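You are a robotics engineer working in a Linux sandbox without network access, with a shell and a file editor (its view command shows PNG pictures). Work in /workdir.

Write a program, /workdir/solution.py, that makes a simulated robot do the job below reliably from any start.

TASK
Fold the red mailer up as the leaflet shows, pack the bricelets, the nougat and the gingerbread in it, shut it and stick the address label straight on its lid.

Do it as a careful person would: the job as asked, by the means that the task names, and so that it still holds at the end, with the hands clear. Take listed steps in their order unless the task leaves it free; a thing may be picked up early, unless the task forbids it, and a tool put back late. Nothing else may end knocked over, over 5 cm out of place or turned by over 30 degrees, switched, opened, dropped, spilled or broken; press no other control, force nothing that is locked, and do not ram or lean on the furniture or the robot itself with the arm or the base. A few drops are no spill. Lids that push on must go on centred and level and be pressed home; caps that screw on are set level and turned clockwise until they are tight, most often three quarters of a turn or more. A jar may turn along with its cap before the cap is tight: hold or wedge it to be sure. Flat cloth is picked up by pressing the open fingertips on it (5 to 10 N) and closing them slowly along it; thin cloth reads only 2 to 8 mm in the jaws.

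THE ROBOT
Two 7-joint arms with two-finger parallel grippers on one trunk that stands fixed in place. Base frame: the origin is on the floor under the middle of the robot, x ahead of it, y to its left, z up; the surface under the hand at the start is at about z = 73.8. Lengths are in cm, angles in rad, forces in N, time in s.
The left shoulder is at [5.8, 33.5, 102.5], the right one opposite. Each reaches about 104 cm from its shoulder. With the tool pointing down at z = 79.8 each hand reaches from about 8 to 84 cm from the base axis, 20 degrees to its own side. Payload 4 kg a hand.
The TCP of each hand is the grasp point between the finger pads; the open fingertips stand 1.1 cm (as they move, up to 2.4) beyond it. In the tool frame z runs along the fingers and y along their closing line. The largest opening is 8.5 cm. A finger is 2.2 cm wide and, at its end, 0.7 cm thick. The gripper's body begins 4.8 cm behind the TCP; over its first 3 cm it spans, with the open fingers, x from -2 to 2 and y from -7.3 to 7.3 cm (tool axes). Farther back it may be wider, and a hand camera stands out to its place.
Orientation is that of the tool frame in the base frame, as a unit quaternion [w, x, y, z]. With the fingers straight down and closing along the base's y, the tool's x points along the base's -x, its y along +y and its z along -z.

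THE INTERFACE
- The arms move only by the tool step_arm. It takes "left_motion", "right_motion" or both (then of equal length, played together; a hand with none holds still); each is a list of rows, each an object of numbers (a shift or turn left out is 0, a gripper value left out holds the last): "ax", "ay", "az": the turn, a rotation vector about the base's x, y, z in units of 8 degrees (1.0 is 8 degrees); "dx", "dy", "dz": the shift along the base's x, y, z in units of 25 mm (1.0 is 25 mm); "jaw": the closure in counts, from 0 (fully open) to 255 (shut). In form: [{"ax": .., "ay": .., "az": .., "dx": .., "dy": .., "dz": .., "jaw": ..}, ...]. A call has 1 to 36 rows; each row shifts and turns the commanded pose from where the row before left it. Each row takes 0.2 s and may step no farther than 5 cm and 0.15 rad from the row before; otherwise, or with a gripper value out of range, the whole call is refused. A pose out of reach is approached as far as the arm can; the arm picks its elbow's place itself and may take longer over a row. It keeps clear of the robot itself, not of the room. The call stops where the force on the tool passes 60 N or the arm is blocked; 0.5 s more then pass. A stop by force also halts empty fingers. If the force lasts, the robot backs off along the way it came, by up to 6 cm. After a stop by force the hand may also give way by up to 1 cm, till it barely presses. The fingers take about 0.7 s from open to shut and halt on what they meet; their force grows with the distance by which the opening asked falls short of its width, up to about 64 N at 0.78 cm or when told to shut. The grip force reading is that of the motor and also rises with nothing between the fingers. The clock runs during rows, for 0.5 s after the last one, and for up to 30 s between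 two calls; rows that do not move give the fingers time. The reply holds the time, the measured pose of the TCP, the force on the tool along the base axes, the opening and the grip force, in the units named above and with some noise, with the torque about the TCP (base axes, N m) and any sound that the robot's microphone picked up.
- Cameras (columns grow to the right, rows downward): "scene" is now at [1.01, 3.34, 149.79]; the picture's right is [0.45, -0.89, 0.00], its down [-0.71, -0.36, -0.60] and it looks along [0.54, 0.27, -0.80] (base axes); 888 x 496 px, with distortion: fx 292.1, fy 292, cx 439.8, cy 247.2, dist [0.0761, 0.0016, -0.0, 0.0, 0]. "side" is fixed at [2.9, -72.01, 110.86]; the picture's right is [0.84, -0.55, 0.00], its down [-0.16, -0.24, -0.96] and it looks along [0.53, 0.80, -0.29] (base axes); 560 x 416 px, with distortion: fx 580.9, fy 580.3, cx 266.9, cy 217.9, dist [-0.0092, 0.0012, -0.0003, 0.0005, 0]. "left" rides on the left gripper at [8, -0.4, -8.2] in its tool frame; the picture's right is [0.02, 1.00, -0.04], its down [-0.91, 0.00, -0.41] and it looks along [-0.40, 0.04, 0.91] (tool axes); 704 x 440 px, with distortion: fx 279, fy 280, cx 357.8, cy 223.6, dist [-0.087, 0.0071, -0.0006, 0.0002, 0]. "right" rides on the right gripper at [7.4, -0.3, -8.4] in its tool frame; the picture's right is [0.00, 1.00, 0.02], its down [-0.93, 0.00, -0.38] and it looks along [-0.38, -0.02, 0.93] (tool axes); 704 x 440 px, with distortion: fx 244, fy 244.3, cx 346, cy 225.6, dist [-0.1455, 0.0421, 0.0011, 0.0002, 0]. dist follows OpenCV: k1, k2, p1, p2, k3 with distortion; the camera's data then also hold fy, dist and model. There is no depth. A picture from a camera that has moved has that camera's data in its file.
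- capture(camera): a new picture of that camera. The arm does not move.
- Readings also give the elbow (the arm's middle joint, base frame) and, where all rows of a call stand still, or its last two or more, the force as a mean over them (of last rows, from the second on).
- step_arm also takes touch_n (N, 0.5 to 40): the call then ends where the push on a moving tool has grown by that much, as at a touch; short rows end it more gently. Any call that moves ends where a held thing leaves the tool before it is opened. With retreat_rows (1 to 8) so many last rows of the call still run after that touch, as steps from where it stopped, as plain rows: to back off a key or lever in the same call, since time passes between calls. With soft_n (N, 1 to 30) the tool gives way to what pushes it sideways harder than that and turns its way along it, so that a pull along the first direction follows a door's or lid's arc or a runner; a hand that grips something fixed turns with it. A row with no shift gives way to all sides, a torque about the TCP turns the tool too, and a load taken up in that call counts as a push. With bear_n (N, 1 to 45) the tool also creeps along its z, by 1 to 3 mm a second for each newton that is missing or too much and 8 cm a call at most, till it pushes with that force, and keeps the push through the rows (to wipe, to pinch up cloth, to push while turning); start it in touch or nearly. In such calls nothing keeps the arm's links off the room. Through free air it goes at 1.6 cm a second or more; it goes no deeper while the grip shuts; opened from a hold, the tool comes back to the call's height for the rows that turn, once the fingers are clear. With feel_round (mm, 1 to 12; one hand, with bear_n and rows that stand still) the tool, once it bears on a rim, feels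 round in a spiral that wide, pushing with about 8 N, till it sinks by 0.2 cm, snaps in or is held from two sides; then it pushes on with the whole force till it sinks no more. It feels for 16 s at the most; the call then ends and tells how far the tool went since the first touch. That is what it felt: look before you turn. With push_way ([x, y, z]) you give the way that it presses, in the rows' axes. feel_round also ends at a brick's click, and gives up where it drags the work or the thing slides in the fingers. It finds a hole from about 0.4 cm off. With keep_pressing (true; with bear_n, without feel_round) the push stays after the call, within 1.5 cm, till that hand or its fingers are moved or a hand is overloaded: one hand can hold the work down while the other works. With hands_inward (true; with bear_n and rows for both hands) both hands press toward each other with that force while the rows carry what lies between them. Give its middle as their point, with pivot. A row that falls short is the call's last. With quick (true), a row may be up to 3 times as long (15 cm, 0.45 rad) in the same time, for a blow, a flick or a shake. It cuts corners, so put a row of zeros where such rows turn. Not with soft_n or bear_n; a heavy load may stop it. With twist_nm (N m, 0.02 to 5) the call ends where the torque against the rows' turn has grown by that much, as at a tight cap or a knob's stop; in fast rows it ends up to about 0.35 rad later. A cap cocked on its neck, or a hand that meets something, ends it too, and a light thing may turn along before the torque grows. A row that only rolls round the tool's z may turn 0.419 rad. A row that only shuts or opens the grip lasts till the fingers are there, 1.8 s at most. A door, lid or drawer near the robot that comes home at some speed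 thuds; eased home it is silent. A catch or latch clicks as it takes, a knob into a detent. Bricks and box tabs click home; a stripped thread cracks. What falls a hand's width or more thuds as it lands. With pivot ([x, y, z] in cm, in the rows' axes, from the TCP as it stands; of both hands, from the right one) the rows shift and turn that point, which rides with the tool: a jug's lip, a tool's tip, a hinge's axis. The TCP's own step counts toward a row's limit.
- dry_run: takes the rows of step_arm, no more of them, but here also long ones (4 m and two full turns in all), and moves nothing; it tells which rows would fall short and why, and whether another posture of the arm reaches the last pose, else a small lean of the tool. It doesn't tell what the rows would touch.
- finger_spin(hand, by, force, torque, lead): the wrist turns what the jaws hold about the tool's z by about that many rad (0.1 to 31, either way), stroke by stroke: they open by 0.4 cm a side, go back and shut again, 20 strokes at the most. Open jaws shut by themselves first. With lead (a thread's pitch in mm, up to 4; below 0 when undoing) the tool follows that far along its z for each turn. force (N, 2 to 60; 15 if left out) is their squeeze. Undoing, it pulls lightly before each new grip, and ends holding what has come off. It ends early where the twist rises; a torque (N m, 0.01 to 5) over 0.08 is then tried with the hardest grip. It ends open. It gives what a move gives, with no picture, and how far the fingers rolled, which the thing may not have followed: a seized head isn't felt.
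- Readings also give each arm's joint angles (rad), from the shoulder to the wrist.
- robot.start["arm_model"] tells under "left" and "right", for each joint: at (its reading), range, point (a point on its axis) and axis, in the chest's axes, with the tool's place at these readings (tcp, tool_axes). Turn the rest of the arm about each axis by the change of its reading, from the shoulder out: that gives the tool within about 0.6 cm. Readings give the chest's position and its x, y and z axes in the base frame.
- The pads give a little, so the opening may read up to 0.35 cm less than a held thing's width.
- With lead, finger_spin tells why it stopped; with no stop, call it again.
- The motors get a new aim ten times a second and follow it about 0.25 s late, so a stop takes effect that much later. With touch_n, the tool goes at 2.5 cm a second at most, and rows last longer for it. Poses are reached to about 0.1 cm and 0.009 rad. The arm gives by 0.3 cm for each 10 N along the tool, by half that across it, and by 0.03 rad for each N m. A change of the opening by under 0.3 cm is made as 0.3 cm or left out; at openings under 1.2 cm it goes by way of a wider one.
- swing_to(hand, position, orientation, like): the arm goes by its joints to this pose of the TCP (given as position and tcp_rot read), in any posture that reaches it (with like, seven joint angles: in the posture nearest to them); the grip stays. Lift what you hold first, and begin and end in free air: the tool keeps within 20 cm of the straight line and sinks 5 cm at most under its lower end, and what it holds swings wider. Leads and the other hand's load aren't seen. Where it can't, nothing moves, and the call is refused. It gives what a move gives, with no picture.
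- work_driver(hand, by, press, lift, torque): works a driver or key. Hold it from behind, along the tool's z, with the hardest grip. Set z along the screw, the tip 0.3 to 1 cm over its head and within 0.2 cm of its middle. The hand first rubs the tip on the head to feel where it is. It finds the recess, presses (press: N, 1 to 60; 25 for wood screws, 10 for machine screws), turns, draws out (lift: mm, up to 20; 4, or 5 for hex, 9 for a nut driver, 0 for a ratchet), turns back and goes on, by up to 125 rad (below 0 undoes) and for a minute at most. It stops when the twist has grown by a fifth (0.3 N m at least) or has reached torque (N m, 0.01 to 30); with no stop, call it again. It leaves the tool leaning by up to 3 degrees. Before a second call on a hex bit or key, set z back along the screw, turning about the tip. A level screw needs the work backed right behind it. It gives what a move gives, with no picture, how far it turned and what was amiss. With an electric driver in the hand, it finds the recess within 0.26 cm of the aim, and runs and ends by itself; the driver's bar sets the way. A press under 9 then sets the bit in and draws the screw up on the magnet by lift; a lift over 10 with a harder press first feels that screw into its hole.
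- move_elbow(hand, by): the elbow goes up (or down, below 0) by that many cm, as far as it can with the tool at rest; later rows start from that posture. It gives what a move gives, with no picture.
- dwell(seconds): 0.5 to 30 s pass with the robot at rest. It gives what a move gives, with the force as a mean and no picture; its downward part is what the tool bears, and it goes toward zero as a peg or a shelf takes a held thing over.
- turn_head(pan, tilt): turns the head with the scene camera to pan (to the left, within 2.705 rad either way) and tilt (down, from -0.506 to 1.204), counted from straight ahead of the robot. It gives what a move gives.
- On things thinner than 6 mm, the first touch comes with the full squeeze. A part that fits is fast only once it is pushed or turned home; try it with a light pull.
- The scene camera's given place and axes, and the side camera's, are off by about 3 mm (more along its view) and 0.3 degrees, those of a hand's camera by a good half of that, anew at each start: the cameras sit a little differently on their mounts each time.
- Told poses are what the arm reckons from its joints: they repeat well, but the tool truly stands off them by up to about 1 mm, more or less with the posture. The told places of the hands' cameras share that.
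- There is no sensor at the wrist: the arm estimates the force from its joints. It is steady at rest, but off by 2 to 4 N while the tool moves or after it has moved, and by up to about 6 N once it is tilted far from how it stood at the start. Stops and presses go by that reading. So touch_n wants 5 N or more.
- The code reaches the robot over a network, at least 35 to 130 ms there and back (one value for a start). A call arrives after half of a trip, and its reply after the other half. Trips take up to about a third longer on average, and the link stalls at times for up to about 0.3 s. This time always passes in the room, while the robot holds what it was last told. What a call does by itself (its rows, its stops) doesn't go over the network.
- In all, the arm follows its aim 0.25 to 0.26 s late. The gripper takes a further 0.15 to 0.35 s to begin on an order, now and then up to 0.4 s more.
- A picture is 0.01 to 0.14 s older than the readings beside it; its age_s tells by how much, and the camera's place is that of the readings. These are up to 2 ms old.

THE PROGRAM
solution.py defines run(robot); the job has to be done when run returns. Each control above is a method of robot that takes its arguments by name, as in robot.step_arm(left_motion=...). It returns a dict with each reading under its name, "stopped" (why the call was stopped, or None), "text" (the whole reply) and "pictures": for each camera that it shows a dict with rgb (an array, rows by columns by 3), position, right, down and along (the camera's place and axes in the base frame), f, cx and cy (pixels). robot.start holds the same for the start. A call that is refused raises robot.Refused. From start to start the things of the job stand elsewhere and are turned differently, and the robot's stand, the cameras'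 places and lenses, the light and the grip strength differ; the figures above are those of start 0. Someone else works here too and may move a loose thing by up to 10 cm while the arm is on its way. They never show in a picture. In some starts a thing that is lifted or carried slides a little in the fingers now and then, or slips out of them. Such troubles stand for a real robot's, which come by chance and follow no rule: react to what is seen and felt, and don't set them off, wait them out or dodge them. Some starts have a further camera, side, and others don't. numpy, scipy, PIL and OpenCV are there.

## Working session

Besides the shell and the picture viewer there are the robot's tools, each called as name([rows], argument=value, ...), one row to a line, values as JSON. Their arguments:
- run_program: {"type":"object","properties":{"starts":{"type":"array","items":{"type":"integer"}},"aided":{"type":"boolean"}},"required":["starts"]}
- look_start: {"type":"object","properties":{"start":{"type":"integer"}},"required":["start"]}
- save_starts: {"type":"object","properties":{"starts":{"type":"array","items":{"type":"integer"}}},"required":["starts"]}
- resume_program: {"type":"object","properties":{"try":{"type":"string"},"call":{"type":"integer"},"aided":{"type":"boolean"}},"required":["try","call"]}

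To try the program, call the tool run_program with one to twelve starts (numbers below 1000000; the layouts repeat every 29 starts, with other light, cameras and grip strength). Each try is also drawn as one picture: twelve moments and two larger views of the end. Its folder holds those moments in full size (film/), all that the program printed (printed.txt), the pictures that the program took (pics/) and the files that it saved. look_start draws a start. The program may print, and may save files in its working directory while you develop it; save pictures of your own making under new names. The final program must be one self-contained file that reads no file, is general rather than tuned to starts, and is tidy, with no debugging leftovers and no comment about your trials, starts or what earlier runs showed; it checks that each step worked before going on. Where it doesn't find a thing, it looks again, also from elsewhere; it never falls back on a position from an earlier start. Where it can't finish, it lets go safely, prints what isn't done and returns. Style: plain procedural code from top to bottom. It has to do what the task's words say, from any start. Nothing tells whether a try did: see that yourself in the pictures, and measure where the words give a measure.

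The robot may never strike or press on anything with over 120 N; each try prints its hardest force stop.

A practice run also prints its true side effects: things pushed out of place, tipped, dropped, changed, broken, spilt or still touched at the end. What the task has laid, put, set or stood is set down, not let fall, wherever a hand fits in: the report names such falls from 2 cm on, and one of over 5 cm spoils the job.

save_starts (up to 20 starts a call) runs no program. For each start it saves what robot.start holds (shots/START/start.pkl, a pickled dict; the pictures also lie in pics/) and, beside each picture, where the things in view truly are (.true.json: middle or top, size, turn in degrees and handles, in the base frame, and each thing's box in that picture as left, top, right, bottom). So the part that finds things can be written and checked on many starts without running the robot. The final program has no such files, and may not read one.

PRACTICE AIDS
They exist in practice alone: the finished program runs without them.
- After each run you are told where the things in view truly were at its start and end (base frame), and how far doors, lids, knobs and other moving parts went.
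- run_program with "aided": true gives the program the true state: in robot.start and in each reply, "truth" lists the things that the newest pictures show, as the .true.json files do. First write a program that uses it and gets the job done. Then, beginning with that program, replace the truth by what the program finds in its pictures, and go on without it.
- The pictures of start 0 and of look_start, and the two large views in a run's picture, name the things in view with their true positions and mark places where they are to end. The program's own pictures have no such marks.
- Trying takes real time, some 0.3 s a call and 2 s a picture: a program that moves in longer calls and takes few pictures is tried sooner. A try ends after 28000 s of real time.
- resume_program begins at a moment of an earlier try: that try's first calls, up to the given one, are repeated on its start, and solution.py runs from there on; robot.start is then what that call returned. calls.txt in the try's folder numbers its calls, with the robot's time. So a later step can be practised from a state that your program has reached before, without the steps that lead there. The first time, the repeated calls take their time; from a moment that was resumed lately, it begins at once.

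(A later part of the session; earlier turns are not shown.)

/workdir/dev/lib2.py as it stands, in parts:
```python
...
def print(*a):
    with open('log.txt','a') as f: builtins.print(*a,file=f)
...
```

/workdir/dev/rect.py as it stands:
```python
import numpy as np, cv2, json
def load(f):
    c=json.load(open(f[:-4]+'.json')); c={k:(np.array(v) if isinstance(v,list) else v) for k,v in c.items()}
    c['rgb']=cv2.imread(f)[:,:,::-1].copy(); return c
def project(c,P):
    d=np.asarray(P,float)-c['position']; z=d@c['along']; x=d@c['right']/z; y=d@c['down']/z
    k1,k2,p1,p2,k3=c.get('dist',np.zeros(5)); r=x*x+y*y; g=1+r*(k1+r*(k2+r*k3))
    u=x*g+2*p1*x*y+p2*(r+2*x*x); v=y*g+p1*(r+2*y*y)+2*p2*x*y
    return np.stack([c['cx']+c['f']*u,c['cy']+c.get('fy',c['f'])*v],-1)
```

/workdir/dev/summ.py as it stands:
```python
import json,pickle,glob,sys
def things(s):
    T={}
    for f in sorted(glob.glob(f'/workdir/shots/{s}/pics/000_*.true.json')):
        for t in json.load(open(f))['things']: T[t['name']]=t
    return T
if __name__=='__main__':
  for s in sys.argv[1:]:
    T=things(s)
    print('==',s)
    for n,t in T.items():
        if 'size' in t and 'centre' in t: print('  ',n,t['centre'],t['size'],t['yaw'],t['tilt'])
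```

run_program(starts=[0,1,30], aided=true)

```text
start 0: the program ran to its end; ended at 934 s after 728 calls; force stops 0; side effects: gp wafers broken; gp nougat broken; gp ginger broken; picture: runs/044_start0/film.png
truly, at the start (base frame, cm): red mailer middle [41.3, 10.6, 73.9], turned -86.0 degrees; bricelets middle [34.7, -22.1, 74.6], turned -73.0 degrees; red mailer inside top [41.7, 10.7, 74.0], turned -86.0 degrees; nougat middle [46.8, -25.9, 74.6], turned 56.0 degrees; gingerbread middle [57.8, -21.2, 74.6], turned 56.0 degrees; address label middle [48.0, 40.5, 81.3], turned -64.0 degrees; red mailer left back ear middle [49.8, 22.9, 73.9], turned to 0.0 degrees (shut 90.0, open 0.0); red mailer left outer wall middle [40.4, 23.6, 73.9], turned to -0.0 degrees (shut 90.0, open 0.0); red mailer left wall top middle [40.2, 27.4, 73.9], turned to 0.0 degrees (shut 90.0, open 0.0); red mailer left lid wing middle [59.4, 23.1, 73.9], turned to 0.0 degrees (shut 90.0, open 0.0); red mailer left inner wall middle [40.0, 31.1, 73.9], turned to 0.0 degrees (shut 90.0, open 0.0); label feeder middle [51.4, 42.2, 77.5], turned -64.0 degrees; red mailer back wall middle [50.7, 11.2, 73.9], turned to -0.0 degrees (shut 90.0, open 0.0); red mailer right inner wall middle [42.6, -9.9, 73.9], turned to 0.0 degrees (shut 90.0, open 0.0); red mailer lid middle [60.0, 11.8, 73.9], turned to 0.0 degrees (shut 90.0, open 0.0); red mailer right wall top middle [42.4, -6.1, 73.9], turned to 0.0 degrees (shut 90.0, open 0.0)
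truly, at the end (base frame, cm): red mailer middle [41.3, 10.6, 73.9], turned -86.0 degrees; bricelets middle [34.7, -22.3, 74.6], turned -73.0 degrees; red mailer inside top [41.7, 10.6, 74.0], turned -86.0 degrees; nougat middle [46.7, -26.0, 74.6], turned 56.0 degrees; gingerbread middle [61.7, -25.0, 74.6], turned 58.0 degrees; address label middle [48.0, 40.5, 81.3], turned -64.0 degrees; red mailer right inner wall middle [42.6, -9.9, 73.9], turned to -0.0 degrees (shut 90.0, open 0.0); red mailer right lid wing middle [60.8, 0.6, 73.9], turned to 0.0 degrees (shut 90.0, open 0.0); red mailer right back ear middle [51.3, -0.5, 73.9], turned to 0.0 degrees (shut 90.0, open 0.0); red mailer right wall top middle [42.4, -6.1, 73.9], turned to -0.0 degrees (shut 90.0, open 0.0); label feeder middle [51.4, 42.2, 77.5], turned -64.0 degrees; red mailer right outer wall middle [42.1, -2.3, 73.9], turned to 0.0 degrees (shut 90.0, open 0.0); red mailer left back ear middle [49.8, 22.9, 73.9], turned to 0.0 degrees (shut 90.0, open 0.0); red mailer left inner wall middle [40.0, 31.1, 73.9], turned to -0.0 degrees (shut 90.0, open 0.0); red mailer left wall top middle [40.2, 27.4, 73.9], turned to -0.0 degrees (shut 90.0, open 0.0); red mailer left outer wall middle [40.5, 23.5, 73.9], turned to 0.0 degrees (shut 90.0, open 0.0)
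truly, parts that move: red mailer left back ear turns from 90 (shut) to 0 (open) degrees: 0 at the start, 0 to 0 on the way, 0 at the end; red mailer left outer wall turns from 90 (shut) to 0 (open) degrees: -0 at the start, -0 to -0 on the way, 0 at the end; red mailer left wall top turns from 90 (shut) to 0 (open) degrees: 0 at the start, 0 to 0 on the way, -0 at the end; red mailer left lid wing turns from 90 (shut) to 0 (open) degrees: 0 at the start, 0 to 0 on the way, 0 at the end; red mailer left inner wall turns from 90 (shut) to 0 (open) degrees: 0 at the start, 0 to 0 on the way, -0 at the end; red mailer back wall turns from 90 (shut) to 0 (open) degrees: -0 at the start, -0 to -0 on the way, -0 at the end; red mailer right inner wall turns from 90 (shut) to 0 (open) degrees: 0 at the start, 0 to 0 on the way, -0 at the end; red mailer lid turns from 90 (shut) to 0 (open) degrees: 0 at the start, 0 to 0 on the way, 0 at the end
The mailer is folded, packed, shut and labelled.

start 1: the program ran to its end; ended at 927 s after 728 calls; force stops 0; side effects: gp wafers broken; gp nougat broken; picture: runs/044_start1/film.png
truly, at the start (base frame, cm): red mailer middle [50.9, 1.7, 74.2], turned -77.0 degrees; bricelets middle [46.6, -37.8, 75.0], turned 49.0 degrees; red mailer inside top [51.3, 1.8, 74.3], turned -77.0 degrees; nougat middle [56.7, -30.3, 74.9], turned 131.0 degrees; gingerbread middle [70.6, -25.8, 74.9], turned 1.0 degrees; address label middle [56.0, 34.0, 81.6], turned -114.0 degrees; red mailer left outer wall middle [47.9, 14.3, 74.2], turned to -0.0 degrees (shut 90.0, open 0.0); red mailer left back ear middle [57.2, 15.2, 74.2], turned to 0.0 degrees (shut 90.0, open 0.0); red mailer left wall top middle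 [47.0, 18.0, 74.2], turned to 0.0 degrees (shut 90.0, open 0.0); red mailer left inner wall middle [46.2, 21.7, 74.2], turned to 0.0 degrees (shut 90.0, open 0.0); label feeder middle [59.4, 32.5, 77.9], turned -114.0 degrees; red mailer back wall middle [60.1, 3.9, 74.2], turned to -0.0 degrees (shut 90.0, open 0.0); red mailer left front ear middle [39.1, 11.0, 74.2], turned to -0.0 degrees (shut 90.0, open 0.0); red mailer left lid wing middle [66.7, 17.0, 74.2], turned to 0.0 degrees (shut 90.0, open 0.0); red mailer front wall middle [41.7, -0.5, 74.2], turned to 0.0 degrees (shut 90.0, open 0.0); red mailer lid middle [69.2, 6.0, 74.2], turned to 0.0 degrees (shut 90.0, open 0.0)
truly, at the end (base frame, cm): red mailer middle [50.9, 1.7, 74.2], turned -77.0 degrees; bricelets middle [46.6, -37.8, 75.0], turned 49.0 degrees; red mailer inside top [51.3, 1.8, 74.3], turned -77.0 degrees; nougat middle [60.1, -36.4, 74.9], turned 131.0 degrees; gingerbread middle [70.5, -25.7, 74.9], turned 1.0 degrees; address label middle [56.0, 34.0, 81.6], turned -114.0 degrees; red mailer right inner wall middle [55.6, -18.3, 74.2], turned to -0.0 degrees (shut 90.0, open 0.0); red mailer right wall top middle [54.7, -14.6, 74.2], turned to -0.0 degrees (shut 90.0, open 0.0); red mailer right back ear middle [62.6, -7.6, 74.2], turned to 0.0 degrees (shut 90.0, open 0.0); red mailer right lid wing middle [71.8, -4.9, 74.2], turned to 0.0 degrees (shut 90.0, open 0.0); red mailer right outer wall middle [53.8, -10.9, 74.2], turned to 0.0 degrees (shut 90.0, open 0.0); label feeder middle [59.4, 32.5, 77.9], turned -114.0 degrees; red mailer right front ear middle [44.5, -11.8, 74.2], turned to 0.0 degrees (shut 90.0, open 0.0); red mailer left inner wall middle [46.2, 21.7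, 74.2], turned to -0.0 degrees (shut 90.0, open 0.0); red mailer back wall middle [60.1, 3.9, 74.2], turned to -0.0 degrees (shut 90.0, open 0.0); red mailer lid middle [69.2, 6.0, 74.2], turned to -0.0 degrees (shut 90.0, open 0.0)
truly, parts that move: red mailer left outer wall turns from 90 (shut) to 0 (open) degrees: -0 at the start, -0 to -0 on the way, 0 at the end; red mailer left back ear turns from 90 (shut) to 0 (open) degrees: 0 at the start, 0 to 0 on the way, 0 at the end; red mailer left wall top turns from 90 (shut) to 0 (open) degrees: 0 at the start, 0 to 0 on the way, -0 at the end; red mailer left inner wall turns from 90 (shut) to 0 (open) degrees: 0 at the start, 0 to 0 on the way, -0 at the end; red mailer back wall turns from 90 (shut) to 0 (open) degrees: -0 at the start, -0 to -0 on the way, -0 at the end; red mailer left front ear turns from 90 (shut) to 0 (open) degrees: -0 at the start, -0 to -0 on the way, 0 at the end; red mailer left lid wing turns from 90 (shut) to 0 (open) degrees: 0 at the start, 0 to 0 on the way, 0 at the end; red mailer front wall turns from 90 (shut) to 0 (open) degrees: 0 at the start, 0 to 0 on the way, 0 at the end
The mailer is folded, packed, shut and labelled.

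start 30: the program ran to its end; ended at 816 s after 724 calls; force stops 0; side effects: none; picture: runs/044_start30/film.png
truly, at the start (base frame, cm): red mailer middle [50.9, 1.7, 74.2], turned -77.0 degrees; bricelets middle [46.6, -37.8, 75.0], turned 49.0 degrees; red mailer inside top [51.3, 1.8, 74.3], turned -77.0 degrees; nougat middle [56.7, -30.3, 74.9], turned 131.0 degrees; gingerbread middle [70.6, -25.8, 74.9], turned 1.0 degrees; address label middle [56.0, 34.0, 81.6], turned -114.0 degrees; red mailer left back ear middle [57.2, 15.2, 74.2], turned to 0.0 degrees (shut 90.0, open 0.0); red mailer left outer wall middle [47.9, 14.3, 74.2], turned to -0.0 degrees (shut 90.0, open 0.0); red mailer right inner wall middle [55.6, -18.3, 74.2], turned to 0.0 degrees (shut 90.0, open 0.0); red mailer left wall top middle [47.0, 18.0, 74.2], turned to 0.0 degrees (shut 90.0, open 0.0); red mailer back wall middle [60.1, 3.9, 74.2], turned to -0.0 degrees (shut 90.0, open 0.0); red mailer right wall top middle [54.7, -14.6, 74.2], turned to 0.0 degrees (shut 90.0, open 0.0); red mailer right front ear middle [44.5, -11.8, 74.2], turned to -0.0 degrees (shut 90.0, open 0.0); red mailer left inner wall middle [46.2, 21.7, 74.2], turned to 0.0 degrees (shut 90.0, open 0.0); red mailer right outer wall middle [53.8, -10.9, 74.2], turned to -0.0 degrees (shut 90.0, open 0.0); red mailer left front ear middle [39.1, 11.0, 74.2], turned to -0.0 degrees (shut 90.0, open 0.0)
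truly, at the end (base frame, cm): red mailer middle [50.9, 1.7, 74.2], turned -77.0 degrees; bricelets middle [46.6, -37.9, 75.0], turned 50.0 degrees; red mailer inside top [51.3, 1.8, 74.3], turned -77.0 degrees; nougat middle [56.5, -30.2, 74.9], turned 130.0 degrees; gingerbread middle [70.4, -25.8, 74.9], turned 1.0 degrees; address label middle [56.0, 34.0, 81.6], turned -114.0 degrees; red mailer right inner wall middle [55.6, -18.3, 74.2], turned to 0.0 degrees (shut 90.0, open 0.0); red mailer right wall top middle [54.7, -14.6, 74.2], turned to 0.0 degrees (shut 90.0, open 0.0); red mailer right back ear middle [62.6, -7.6, 74.2], turned to 0.0 degrees (shut 90.0, open 0.0); red mailer right lid wing middle [71.8, -4.9, 74.2], turned to 0.0 degrees (shut 90.0, open 0.0); red mailer right outer wall middle [53.8, -10.9, 74.2], turned to -0.0 degrees (shut 90.0, open 0.0); label feeder middle [59.4, 32.5, 77.9], turned -114.0 degrees; red mailer right front ear middle [44.5, -11.8, 74.2], turned to -0.0 degrees (shut 90.0, open 0.0); red mailer left inner wall middle [46.2, 21.7, 74.2], turned to 0.0 degrees (shut 90.0, open 0.0); red mailer back wall middle [60.1, 3.9, 74.2], turned to -0.0 degrees (shut 90.0, open 0.0); red mailer left wall top middle [47.0, 18.0, 74.2], turned to 0.0 degrees (shut 90.0, open 0.0)
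truly, parts that move: red mailer left back ear turns from 90 (shut) to 0 (open) degrees: 0 at the start, 0 to 0 on the way, 0 at the end; red mailer left outer wall turns from 90 (shut) to 0 (open) degrees: -0 at the start, -0 to -0 on the way, -0 at the end; red mailer right inner wall turns from 90 (shut) to 0 (open) degrees: 0 at the start, 0 to 0 on the way, 0 at the end; red mailer left wall top turns from 90 (shut) to 0 (open) degrees: 0 at the start, 0 to 0 on the way, 0 at the end; red mailer back wall turns from 90 (shut) to 0 (open) degrees: -0 at the start, -0 to -0 on the way, -0 at the end; red mailer right wall top turns from 90 (shut) to 0 (open) degrees: 0 at the start, 0 to 0 on the way, 0 at the end; red mailer right front ear turns from 90 (shut) to 0 (open) degrees: -0 at the start, -0 to -0 on the way, -0 at the end; red mailer left inner wall turns from 90 (shut) to 0 (open) degrees: 0 at the start, 0 to 0 on the way, 0 at the end
The mailer is folded, packed, shut and labelled.
```

```bash
cd /workdir && cat > /tmp/ev.py <<'EOF'
import glob,sys
import numpy as np
for d in sorted(glob.glob(f'/workdir/runs/{sys.argv[1]}*')):
    R=[l.split()[1:] for l in open(d+'/log.txt') if l.startswith('EXP')]
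    print(d[-11:])
    for name in dict.fromkeys(r[0] for r in R):
        Q=[r for r in R if r[0]==name]
        print(' ',name,len(Q),'T',Q[0][2],'->',Q[-1][2],{s:(sum(float(r[5])>0.4 for r in Q if r[1]==s),round(float(np.median([float(r[5]) for r in Q if r[1]==s])),1),round(float(np.median([float(r[4])-float(r[2]) for r in Q if r[1]==s])),2)) for s in dict.fromkeys(r[1] for r in Q)})
        for i,r in enumerate(Q):
            F=[float(q[5]) for q in Q[i:i+3]]
            if float(r[4])<float(r[2])-0.2 or F[0]>12 or len(r)>7 or (i and 12>float(Q[i-1][5])>0.4 and len(F)>2 and max(F[:2])<0.3):
                print('    ',i,' | '.join(' '.join(q[1:]) for q in Q[max(i-1,0):i+2]))
EOF
python3 /tmp/ev.py 044 | head -70
```

```text
/044_start0
  bricelets 100 T 5.06 -> 2.38 {'A': (23, 6.0, 0.13), 'B': (22, 6.1, 0.13), 'M': (21, 6.1, 0.13), 'S': (14, 5.7, 0.15)}
     8 S 4.87 5.11 5.11 0.1 0.8 | A 4.75 5.99 4.72 5.5 1.5 CRACK | B 4.75 5.11 4.84 1.3 1.3
     14 B 4.59 4.97 4.68 5.8 1.3 | M 4.59 5.24 4.55 0.0 1.8 | S 4.47 4.75 4.48 0.1 1.4
     67 M 3.70 4.28 3.83 6.7 1.5 | S 3.70 4.00 3.76 0.1 1.6 | A 3.58 4.75 3.56 0.1 1.2
     76 S 3.07 3.31 3.31 0.1 0.8 | A 2.95 4.19 3.04 23.4 1.3 | B 2.95 3.37 2.95 0.0 1.4
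     81 A 2.79 4.03 2.88 5.6 1.2 | B 2.79 3.11 2.75 28.7 1.4 | M 2.79 3.40 2.81 0.0 1.5
  nougat 100 T 3.76 -> 2.25 {'A': (24, 6.0, 0.13), 'B': (23, 6.1, 0.13), 'M': (23, 6.2, 0.13), 'S': (18, 5.9, 0.13)}
     14 B 3.31 3.67 3.40 6.0 1.4 | M 3.31 3.96 3.31 6.3 1.3 CRACK | S 3.31 3.56 3.56 0.0 0.8
     92 S 3.09 3.37 4.19 0.1 1.4 | A 2.97 4.19 2.81 29.0 1.2 | B 2.97 3.31 3.01 0.1 1.3
  gingerbread 100 T 5.24 -> 2.64 {'A': (20, 6.1, 0.16), 'B': (22, 6.0, 0.16), 'M': (21, 6.1, 0.16), 'S': (15, 4.0, 0.19)}
     2 B 5.21 5.53 5.24 0.6 1.3 | M 5.17 5.83 5.24 0.0 1.0 | S 5.05 5.36 5.36 0.1 0.8
     59 M 4.69 5.33 4.88 6.8 1.4 | S 4.69 4.97 5.63 0.0 1.5 CRACK | A 4.57 5.80 4.61 0.1 1.3
     68 S 4.02 4.32 4.12 4.0 1.3 | A 4.02 5.27 4.03 0.0 2.2 | B 3.90 4.36 3.92 0.1 1.2
     74 B 3.42 3.83 3.44 1.0 1.0 | M 3.39 4.03 3.44 0.1 1.3 | S 3.27 3.56 3.56 0.1 0.8
     78 B 3.17 3.60 3.37 7.0 1.0 | M 3.17 3.80 3.31 14.7 1.0 | S 3.19 3.47 3.28 3.7 1.3
     91 M 3.07 3.73 3.24 6.5 1.5 | S 3.07 3.31 3.17 0.0 2.0 | A 2.95 4.16 2.95 0.0 1.2
/044_start1
  bricelets 100 T 5.05 -> 3.92 {'A': (23, 7.8, 0.2), 'B': (24, 7.8, 0.18), 'M': (25, 7.6, 0.18), 'S': (11, 0.1, 0.25)}
     19 M 4.89 5.55 5.08 9.2 1.4 | S 4.91 5.20 4.96 0.1 1.8 CRACK | A 4.79 5.96 4.76 0.1 1.3
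     43 M 4.43 5.12 4.64 9.6 1.5 | S 4.45 4.76 4.60 0.1 2.3 | A 4.33 5.60 4.40 0.0 1.3
  nougat 100 T 3.84 -> 2.35 {'A': (22, 4.7, 0.14), 'B': (22, 4.7, 0.14), 'M': (23, 4.7, 0.14), 'S': (18, 4.3, 0.14)}
     11 M 3.50 4.16 3.69 4.6 1.4 | S 3.50 3.76 3.64 0.1 2.3 CRACK | A 3.38 4.64 3.35 0.1 1.2
     51 M 2.92 3.56 3.12 5.0 1.2 | S 2.92 3.20 2.52 18.5 1.4 | A 2.92 4.16 2.96 0.1 1.2
     71 M 2.33 3.00 2.56 9.2 1.3 | S 2.35 2.64 2.48 31.8 1.7 | A 2.35 3.52 2.48 4.6 1.2
  gingerbread 100 T 5.21 -> 4.88 {'A': (24, 4.4, 0.12), 'B': (25, 4.4, 0.12), 'M': (25, 4.5, 0.12), 'S': (22, 4.2, 0.12)}
044_start30
  bricelets 100 T 5.05 -> 4.84 {'A': (25, 20.9, 0.33), 'B': (25, 20.9, 0.33), 'M': (25, 21.6, 0.33), 'S': (20, 17.7, 0.33)}
     0 A 5.05 6.29 5.17 26.1 1.1 | B 5.05 5.40 5.17 26.8 1.3
     1 A 5.05 6.29 5.17 26.1 1.1 | B 5.05 5.40 5.17 26.8 1.3 | M 5.05 5.73 5.19 9.8 1.5
     4 S 5.07 5.36 5.36 0.1 0.8 | A 4.95 6.16 5.17 13.5 1.2 | B 4.97 5.45 5.17 13.8 1.0
     5 A 4.95 6.16 5.17 13.5 1.2 | B 4.97 5.45 5.17 13.8 1.0 | M 4.99 5.64 5.19 8.2 1.1
     8 S 5.01 5.28 5.28 0.5 0.7 | A 4.98 6.16 5.19 12.9 1.2 | B 5.00 5.45 5.19 8.4 1.2
     16 S 5.10 5.36 5.36 0.1 0.7 | A 4.98 6.16 5.19 12.4 1.0 | B 5.00 5.45 5.19 8.7 1.2
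     24 S 5.08 5.36 5.36 0.1 0.8 | A 4.96 6.16 5.17 12.8 1.2 | B 4.98 5.45 5.17 14.4 1.1
     25 A 4.96 6.16 5.17 12.8 1.2 | B 4.98 5.45 5.17 14.4 1.1 | M 5.00 5.64 5.19 9.2 1.4
     28 S 5.02 5.24 5.24 0.0 0.8 | A 4.90 6.16 5.17 13.0 1.2 | B 4.92 5.17 5.17 13.3 0.7
     29 A 4.90 6.16 5.17 13.0 1.2 | B 4.92 5.17 5.17 13.3 0.7 | M 4.94 5.64 5.17 14.8 1.4
     30 B 4.92 5.17 5.17 13.3 0.7 | M 4.94 5.64 5.17 14.8 1.4 | S 4.96 5.24 5.24 0.0 0.8
     32 S 4.96 5.24 5.24 0.0 0.8 | A 4.84 6.03 5.17 20.7 1.2 | B 4.84 5.17 5.17 20.6 0.7
     33 A 4.84 6.03 5.17 20.7 1.2 | B 4.84 5.17 5.17 20.6 0.7 | M 4.84 5.52 5.17 22.0 1.2
     34 B 4.84 5.17 5.17 20.6 0.7 | M 4.84 5.52 5.17 22.0 1.2 | S 4.84 5.19 5.17 18.1 1.2
     35 M 4.84 5.52 5.17 22.0 1.2 | S 4.84 5.19 5.17 18.1 1.2 | A 4.84 6.03 5.17 20.9 1.1
     36 S 4.84 5.19 5.17 18.1 1.2 | A 4.84 6.03 5.17 20.9 1.1 | B 4.84 5.17 5.17 20.9 0.8
     37 A 4.84 6.03 5.17 20.9 1.1 | B 4.84 5.17 5.17 20.9 0.8 | M 4.84 5.52 5.17 21.7 1.0
     38 B 4.84 5.17 5.17 20.9 0.8 | M 4.84 5.52 5.17 21.7 1.0 | S 4.84 5.19 5.17 18.1 1.2
     39 M 4.84 5.52 5.17 21.7 1.0 | S 4.84 5.19 5.17 18.1 1.2 | A 4.84 6.03 5.17 21.1 1.1
     40 S 4.84 5.19 5.17 18.1 1.2 | A 4.84 6.03 5.17 21.1 1.1 | B 4.84 5.17 5.17 20.8 0.8
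     41 A 4.84 6.03 5.17 21.1 1.1 | B 4.84 5.17 5.17 20.8 0.8 | M 4.84 5.52 5.17 22.2 1.2
     42 B 4.84 5.17 5.17 20.8 0.8 | M 4.84 5.52 5.17 22.2 1.2 | S 4.84 5.19 5.17 17.6 1.2
     43 M 4.84 5.52 5.17 22.2 1.2 | S 4.84 5.19 5.17 17.6 1.2 | A 4.84 6.03 5.17 21.2 1.1
     44 S 4.84 5.19 5.17 17.6 1.2 | A 4.84 6.03 5.17 21.2 1.1 | B 4.84 5.17 5.17 21.6 0.8
     45 A 4.84 6.03 5.17 21.2 1.1 | B 4.84 5.17 5.17 21.6 0.8 | M 4.84 5.52 5.17 21.9 1.4
     46 B 4.84 5.17 5.17 21.6 0.8 | M 4.84 5.52 5.17 21.9 1.4 | S 4.84 5.19 5.17 18.3 1.0
     47 M 4.84 5.52 5.17 21.9 1.4 | S 4.84 5.19 5.17 18.3 1.0 | A 4.84 6.03 5.17 21.6 1.1
     48 S 4.84 5.19 5.17 18.3 1.0 | A 4.84 6.03 5.17 21.6 1.1 | B 4.84 5.17 5.17 21.3 0.8
     49 A 4.84 6.03 5.17 21.6 1.1 | B 4.84 5.17 5.17 21.3 0.8 | M 4.84 5.52 5.17 21.7 1.4
     50 B 4.84 5.17 5.17 21.3 0.8 | M 4.84 5.52 5.17 21.7 1.4 | S 4.84 5.19 5.17 18.5 1.1
     51 M 4.84 5.52 5.17 21.7 1.4 | S 4.84 5.19 5.17 18.5 1.1 | A 4.84 6.03 5.17 20.7 1.2
     52 S 4.84 5.19 5.17 18.5 1.1 | A 4.84 6.03 5.17 20.7 1.2 | B 4.84 5.17 5.17 20.8 0.8
     53 A 4.84 6.03 5.17 20.7 1.2 | B 4.84 5.17 5.17 20.8 0.8 | M 4.84 5.52 5.17 21.4 1.4
     54 B 4.84 5.17 5.17 20.8 0.8 | M 4.84 5.52 5.17 21.4 1.4 | S 4.84 5.19 5.17 17.5 1.2
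     55 M 4.84 5.52 5.17 21.4 1.4 | S 4.84 5.19 5.17 17.5 1.2 | A 4.84 6.03 5.17 21.2 1.2
     56 S 4.84 5.19 5.17 17.5 1.2 | A 4.84 6.03 5.17 21.2 1.2 | B 4.84 5.17 5.17 21.4 0.7
     57 A 4.84 6.03 5.17 21.2 1.2 | B 4.84 5.17 5.17 21.4 0.7 | M 4.84 5.52 5.17 21.7 1.2
     58 B 4.84 5.17 5.17 21.4 0.7 | M 4.84 5.52 5.17 21.7 1.2 | S 4.84 5.19 5.17 17.8 1.2
     59 M 4.84 5.52 5.17 21.7 1.2 | S 4.84 5.19 5.17 17.8 1.2 | A 4.84 6.03 5.17 20.9 1.6
     60 S 4.84 5.19 5.17 17.8 1.2 | A 4.84 6.03 5.17 20.9 1.6 | B 4.84 5.17 5.17 20.8 0.7
     61 A 4.84 6.03 5.17 20.9 1.6 | B 4.84 5.17 5.17 20.8 0.7 | M 4.84 5.52 5.17 22.1 1.5
     62 B 4.84 5.17 5.17 20.8 0.7 | M 4.84 5.52 5.17 22.1 1.5 | S 4.84 5.19 5.17 18.2 1.2Traceback (most recent call last):
  File "/tmp/ev.py", line 12, in <module>
    print('    ',i,' | '.join(' '.join(q[1:]) for q in Q[max(i-1,0):i+2]))
    ~~~~~^^^^^^^^^^^^^^^^^^^^^^^^^^^^^^^^^^^^^^^^^^^^^^^^^^^^^^^^^^^^^^^^^
BrokenPipeError: [Errno 32] Broken pipe
```

```bash
cd /workdir && rm src/x_exp.py
cat dev/h.py | head -40; ls runs/043_start1/pics | head -30 | tr '\n' ' '
```

```text
"""offline harness"""
import sys,glob,pickle,time,json; sys.path.insert(0,'/workdir/dev')
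import numpy as np
np.set_printoptions(precision=2,suppress=True,linewidth=200)
for f in sorted(glob.glob('/workdir/src/[a-y]_*.py')): exec(compile(open(f).read(),f,'exec'),globals())
from summ import things
import rect
def startviews(s):
    d=pickle.load(open(f'/workdir/shots/{s}/start.pkl','rb')); state.readings=dict(d); state.mounts={}; state.table=73.8
    return {n:dict(p,name=n,rgb=np.asarray(p['rgb'],np.float32),spheres=robot_spheres()) for n,p in d['pictures'].items()}
def fileview(f):
    c=rect.load(f); return dict(c,name=f.split('_')[-1][:-4],rgb=c['rgb'].astype(np.float32),spheres=np.array([[0,0,-100,1.]]))
def draw(view,polys,scale=2,crop=True,col=(0,255,0),pad=30):
    eye,ax=camera_pose(view,state.mounts); c=dict(view,position=eye,right=ax[:,0],down=ax[:,1],along=ax[:,2])
    im=cv2.resize(view['rgb'].astype(np.uint8),None,fx=scale,fy=scale,interpolation=cv2.INTER_CUBIC); Q=[]
    for p in polys:
        P=np.vstack([np.linspace(a,b,8) for a,b in zip(p,np.roll(p,-1,0))]); d=(P-eye)@ax; P=P[d[:,2]>0.45*np.linalg.norm(d,axis=1)]
        if len(P)<2: continue
        q=(rect.project(c,P)+0.5)*scale-0.5; Q.append(q)
        cv2.polylines(im,[(q*8).astype(np.int32)],False,col,1,cv2.LINE_AA,3)
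    if crop and Q:
        Q=np.vstack(Q); a=np.maximum(Q.min(0)-pad*scale,0).astype(int); b=(Q.max(0)+pad*scale).astype(int); im=im[a[1]:b[1],a[0]:b[0]]
    return im
def sheet(ims,out,cols=3,w=600):
    ims=[cv2.resize(m,None,fx=w/max(m.shape[:2]),fy=w/max(m.shape[:2]),interpolation=cv2.INTER_AREA) for m in ims if m.size]
    h=max(m.shape[0] for m in ims); W=np.zeros((h*((len(ims)+cols-1)//cols),w*cols+2,3),np.uint8)
    for i,m in enumerate(ims): W[h*(i//cols):h*(i//cols)+m.shape[0],w*(i%cols):w*(i%cols)+m.shape[1]]=m
    cv2.imwrite(out,W[:,:,::-1])
def show(p): return ' '.join(f"{k if isinstance(k,str) else k[0]+str(k[1])}={v:.2f}" for k,v in p.items())
000_left.json 000_left.png 000_right.json 000_right.png 000_scene.json 000_scene.png 000_side.json 000_side.png 004_scene.json 004_scene.png 006_left.json 006_left.png 007_right.json 007_right.png 011_left.json 011_left.png 012_right.json 012_right.png 014_left.json 014_left.png 015_right.json 015_right.png 023_scene.json 023_scene.png 024_scene.json 024_scene.png 025_scene.json 025_scene.png 026_scene.json 026_scene.png 
```

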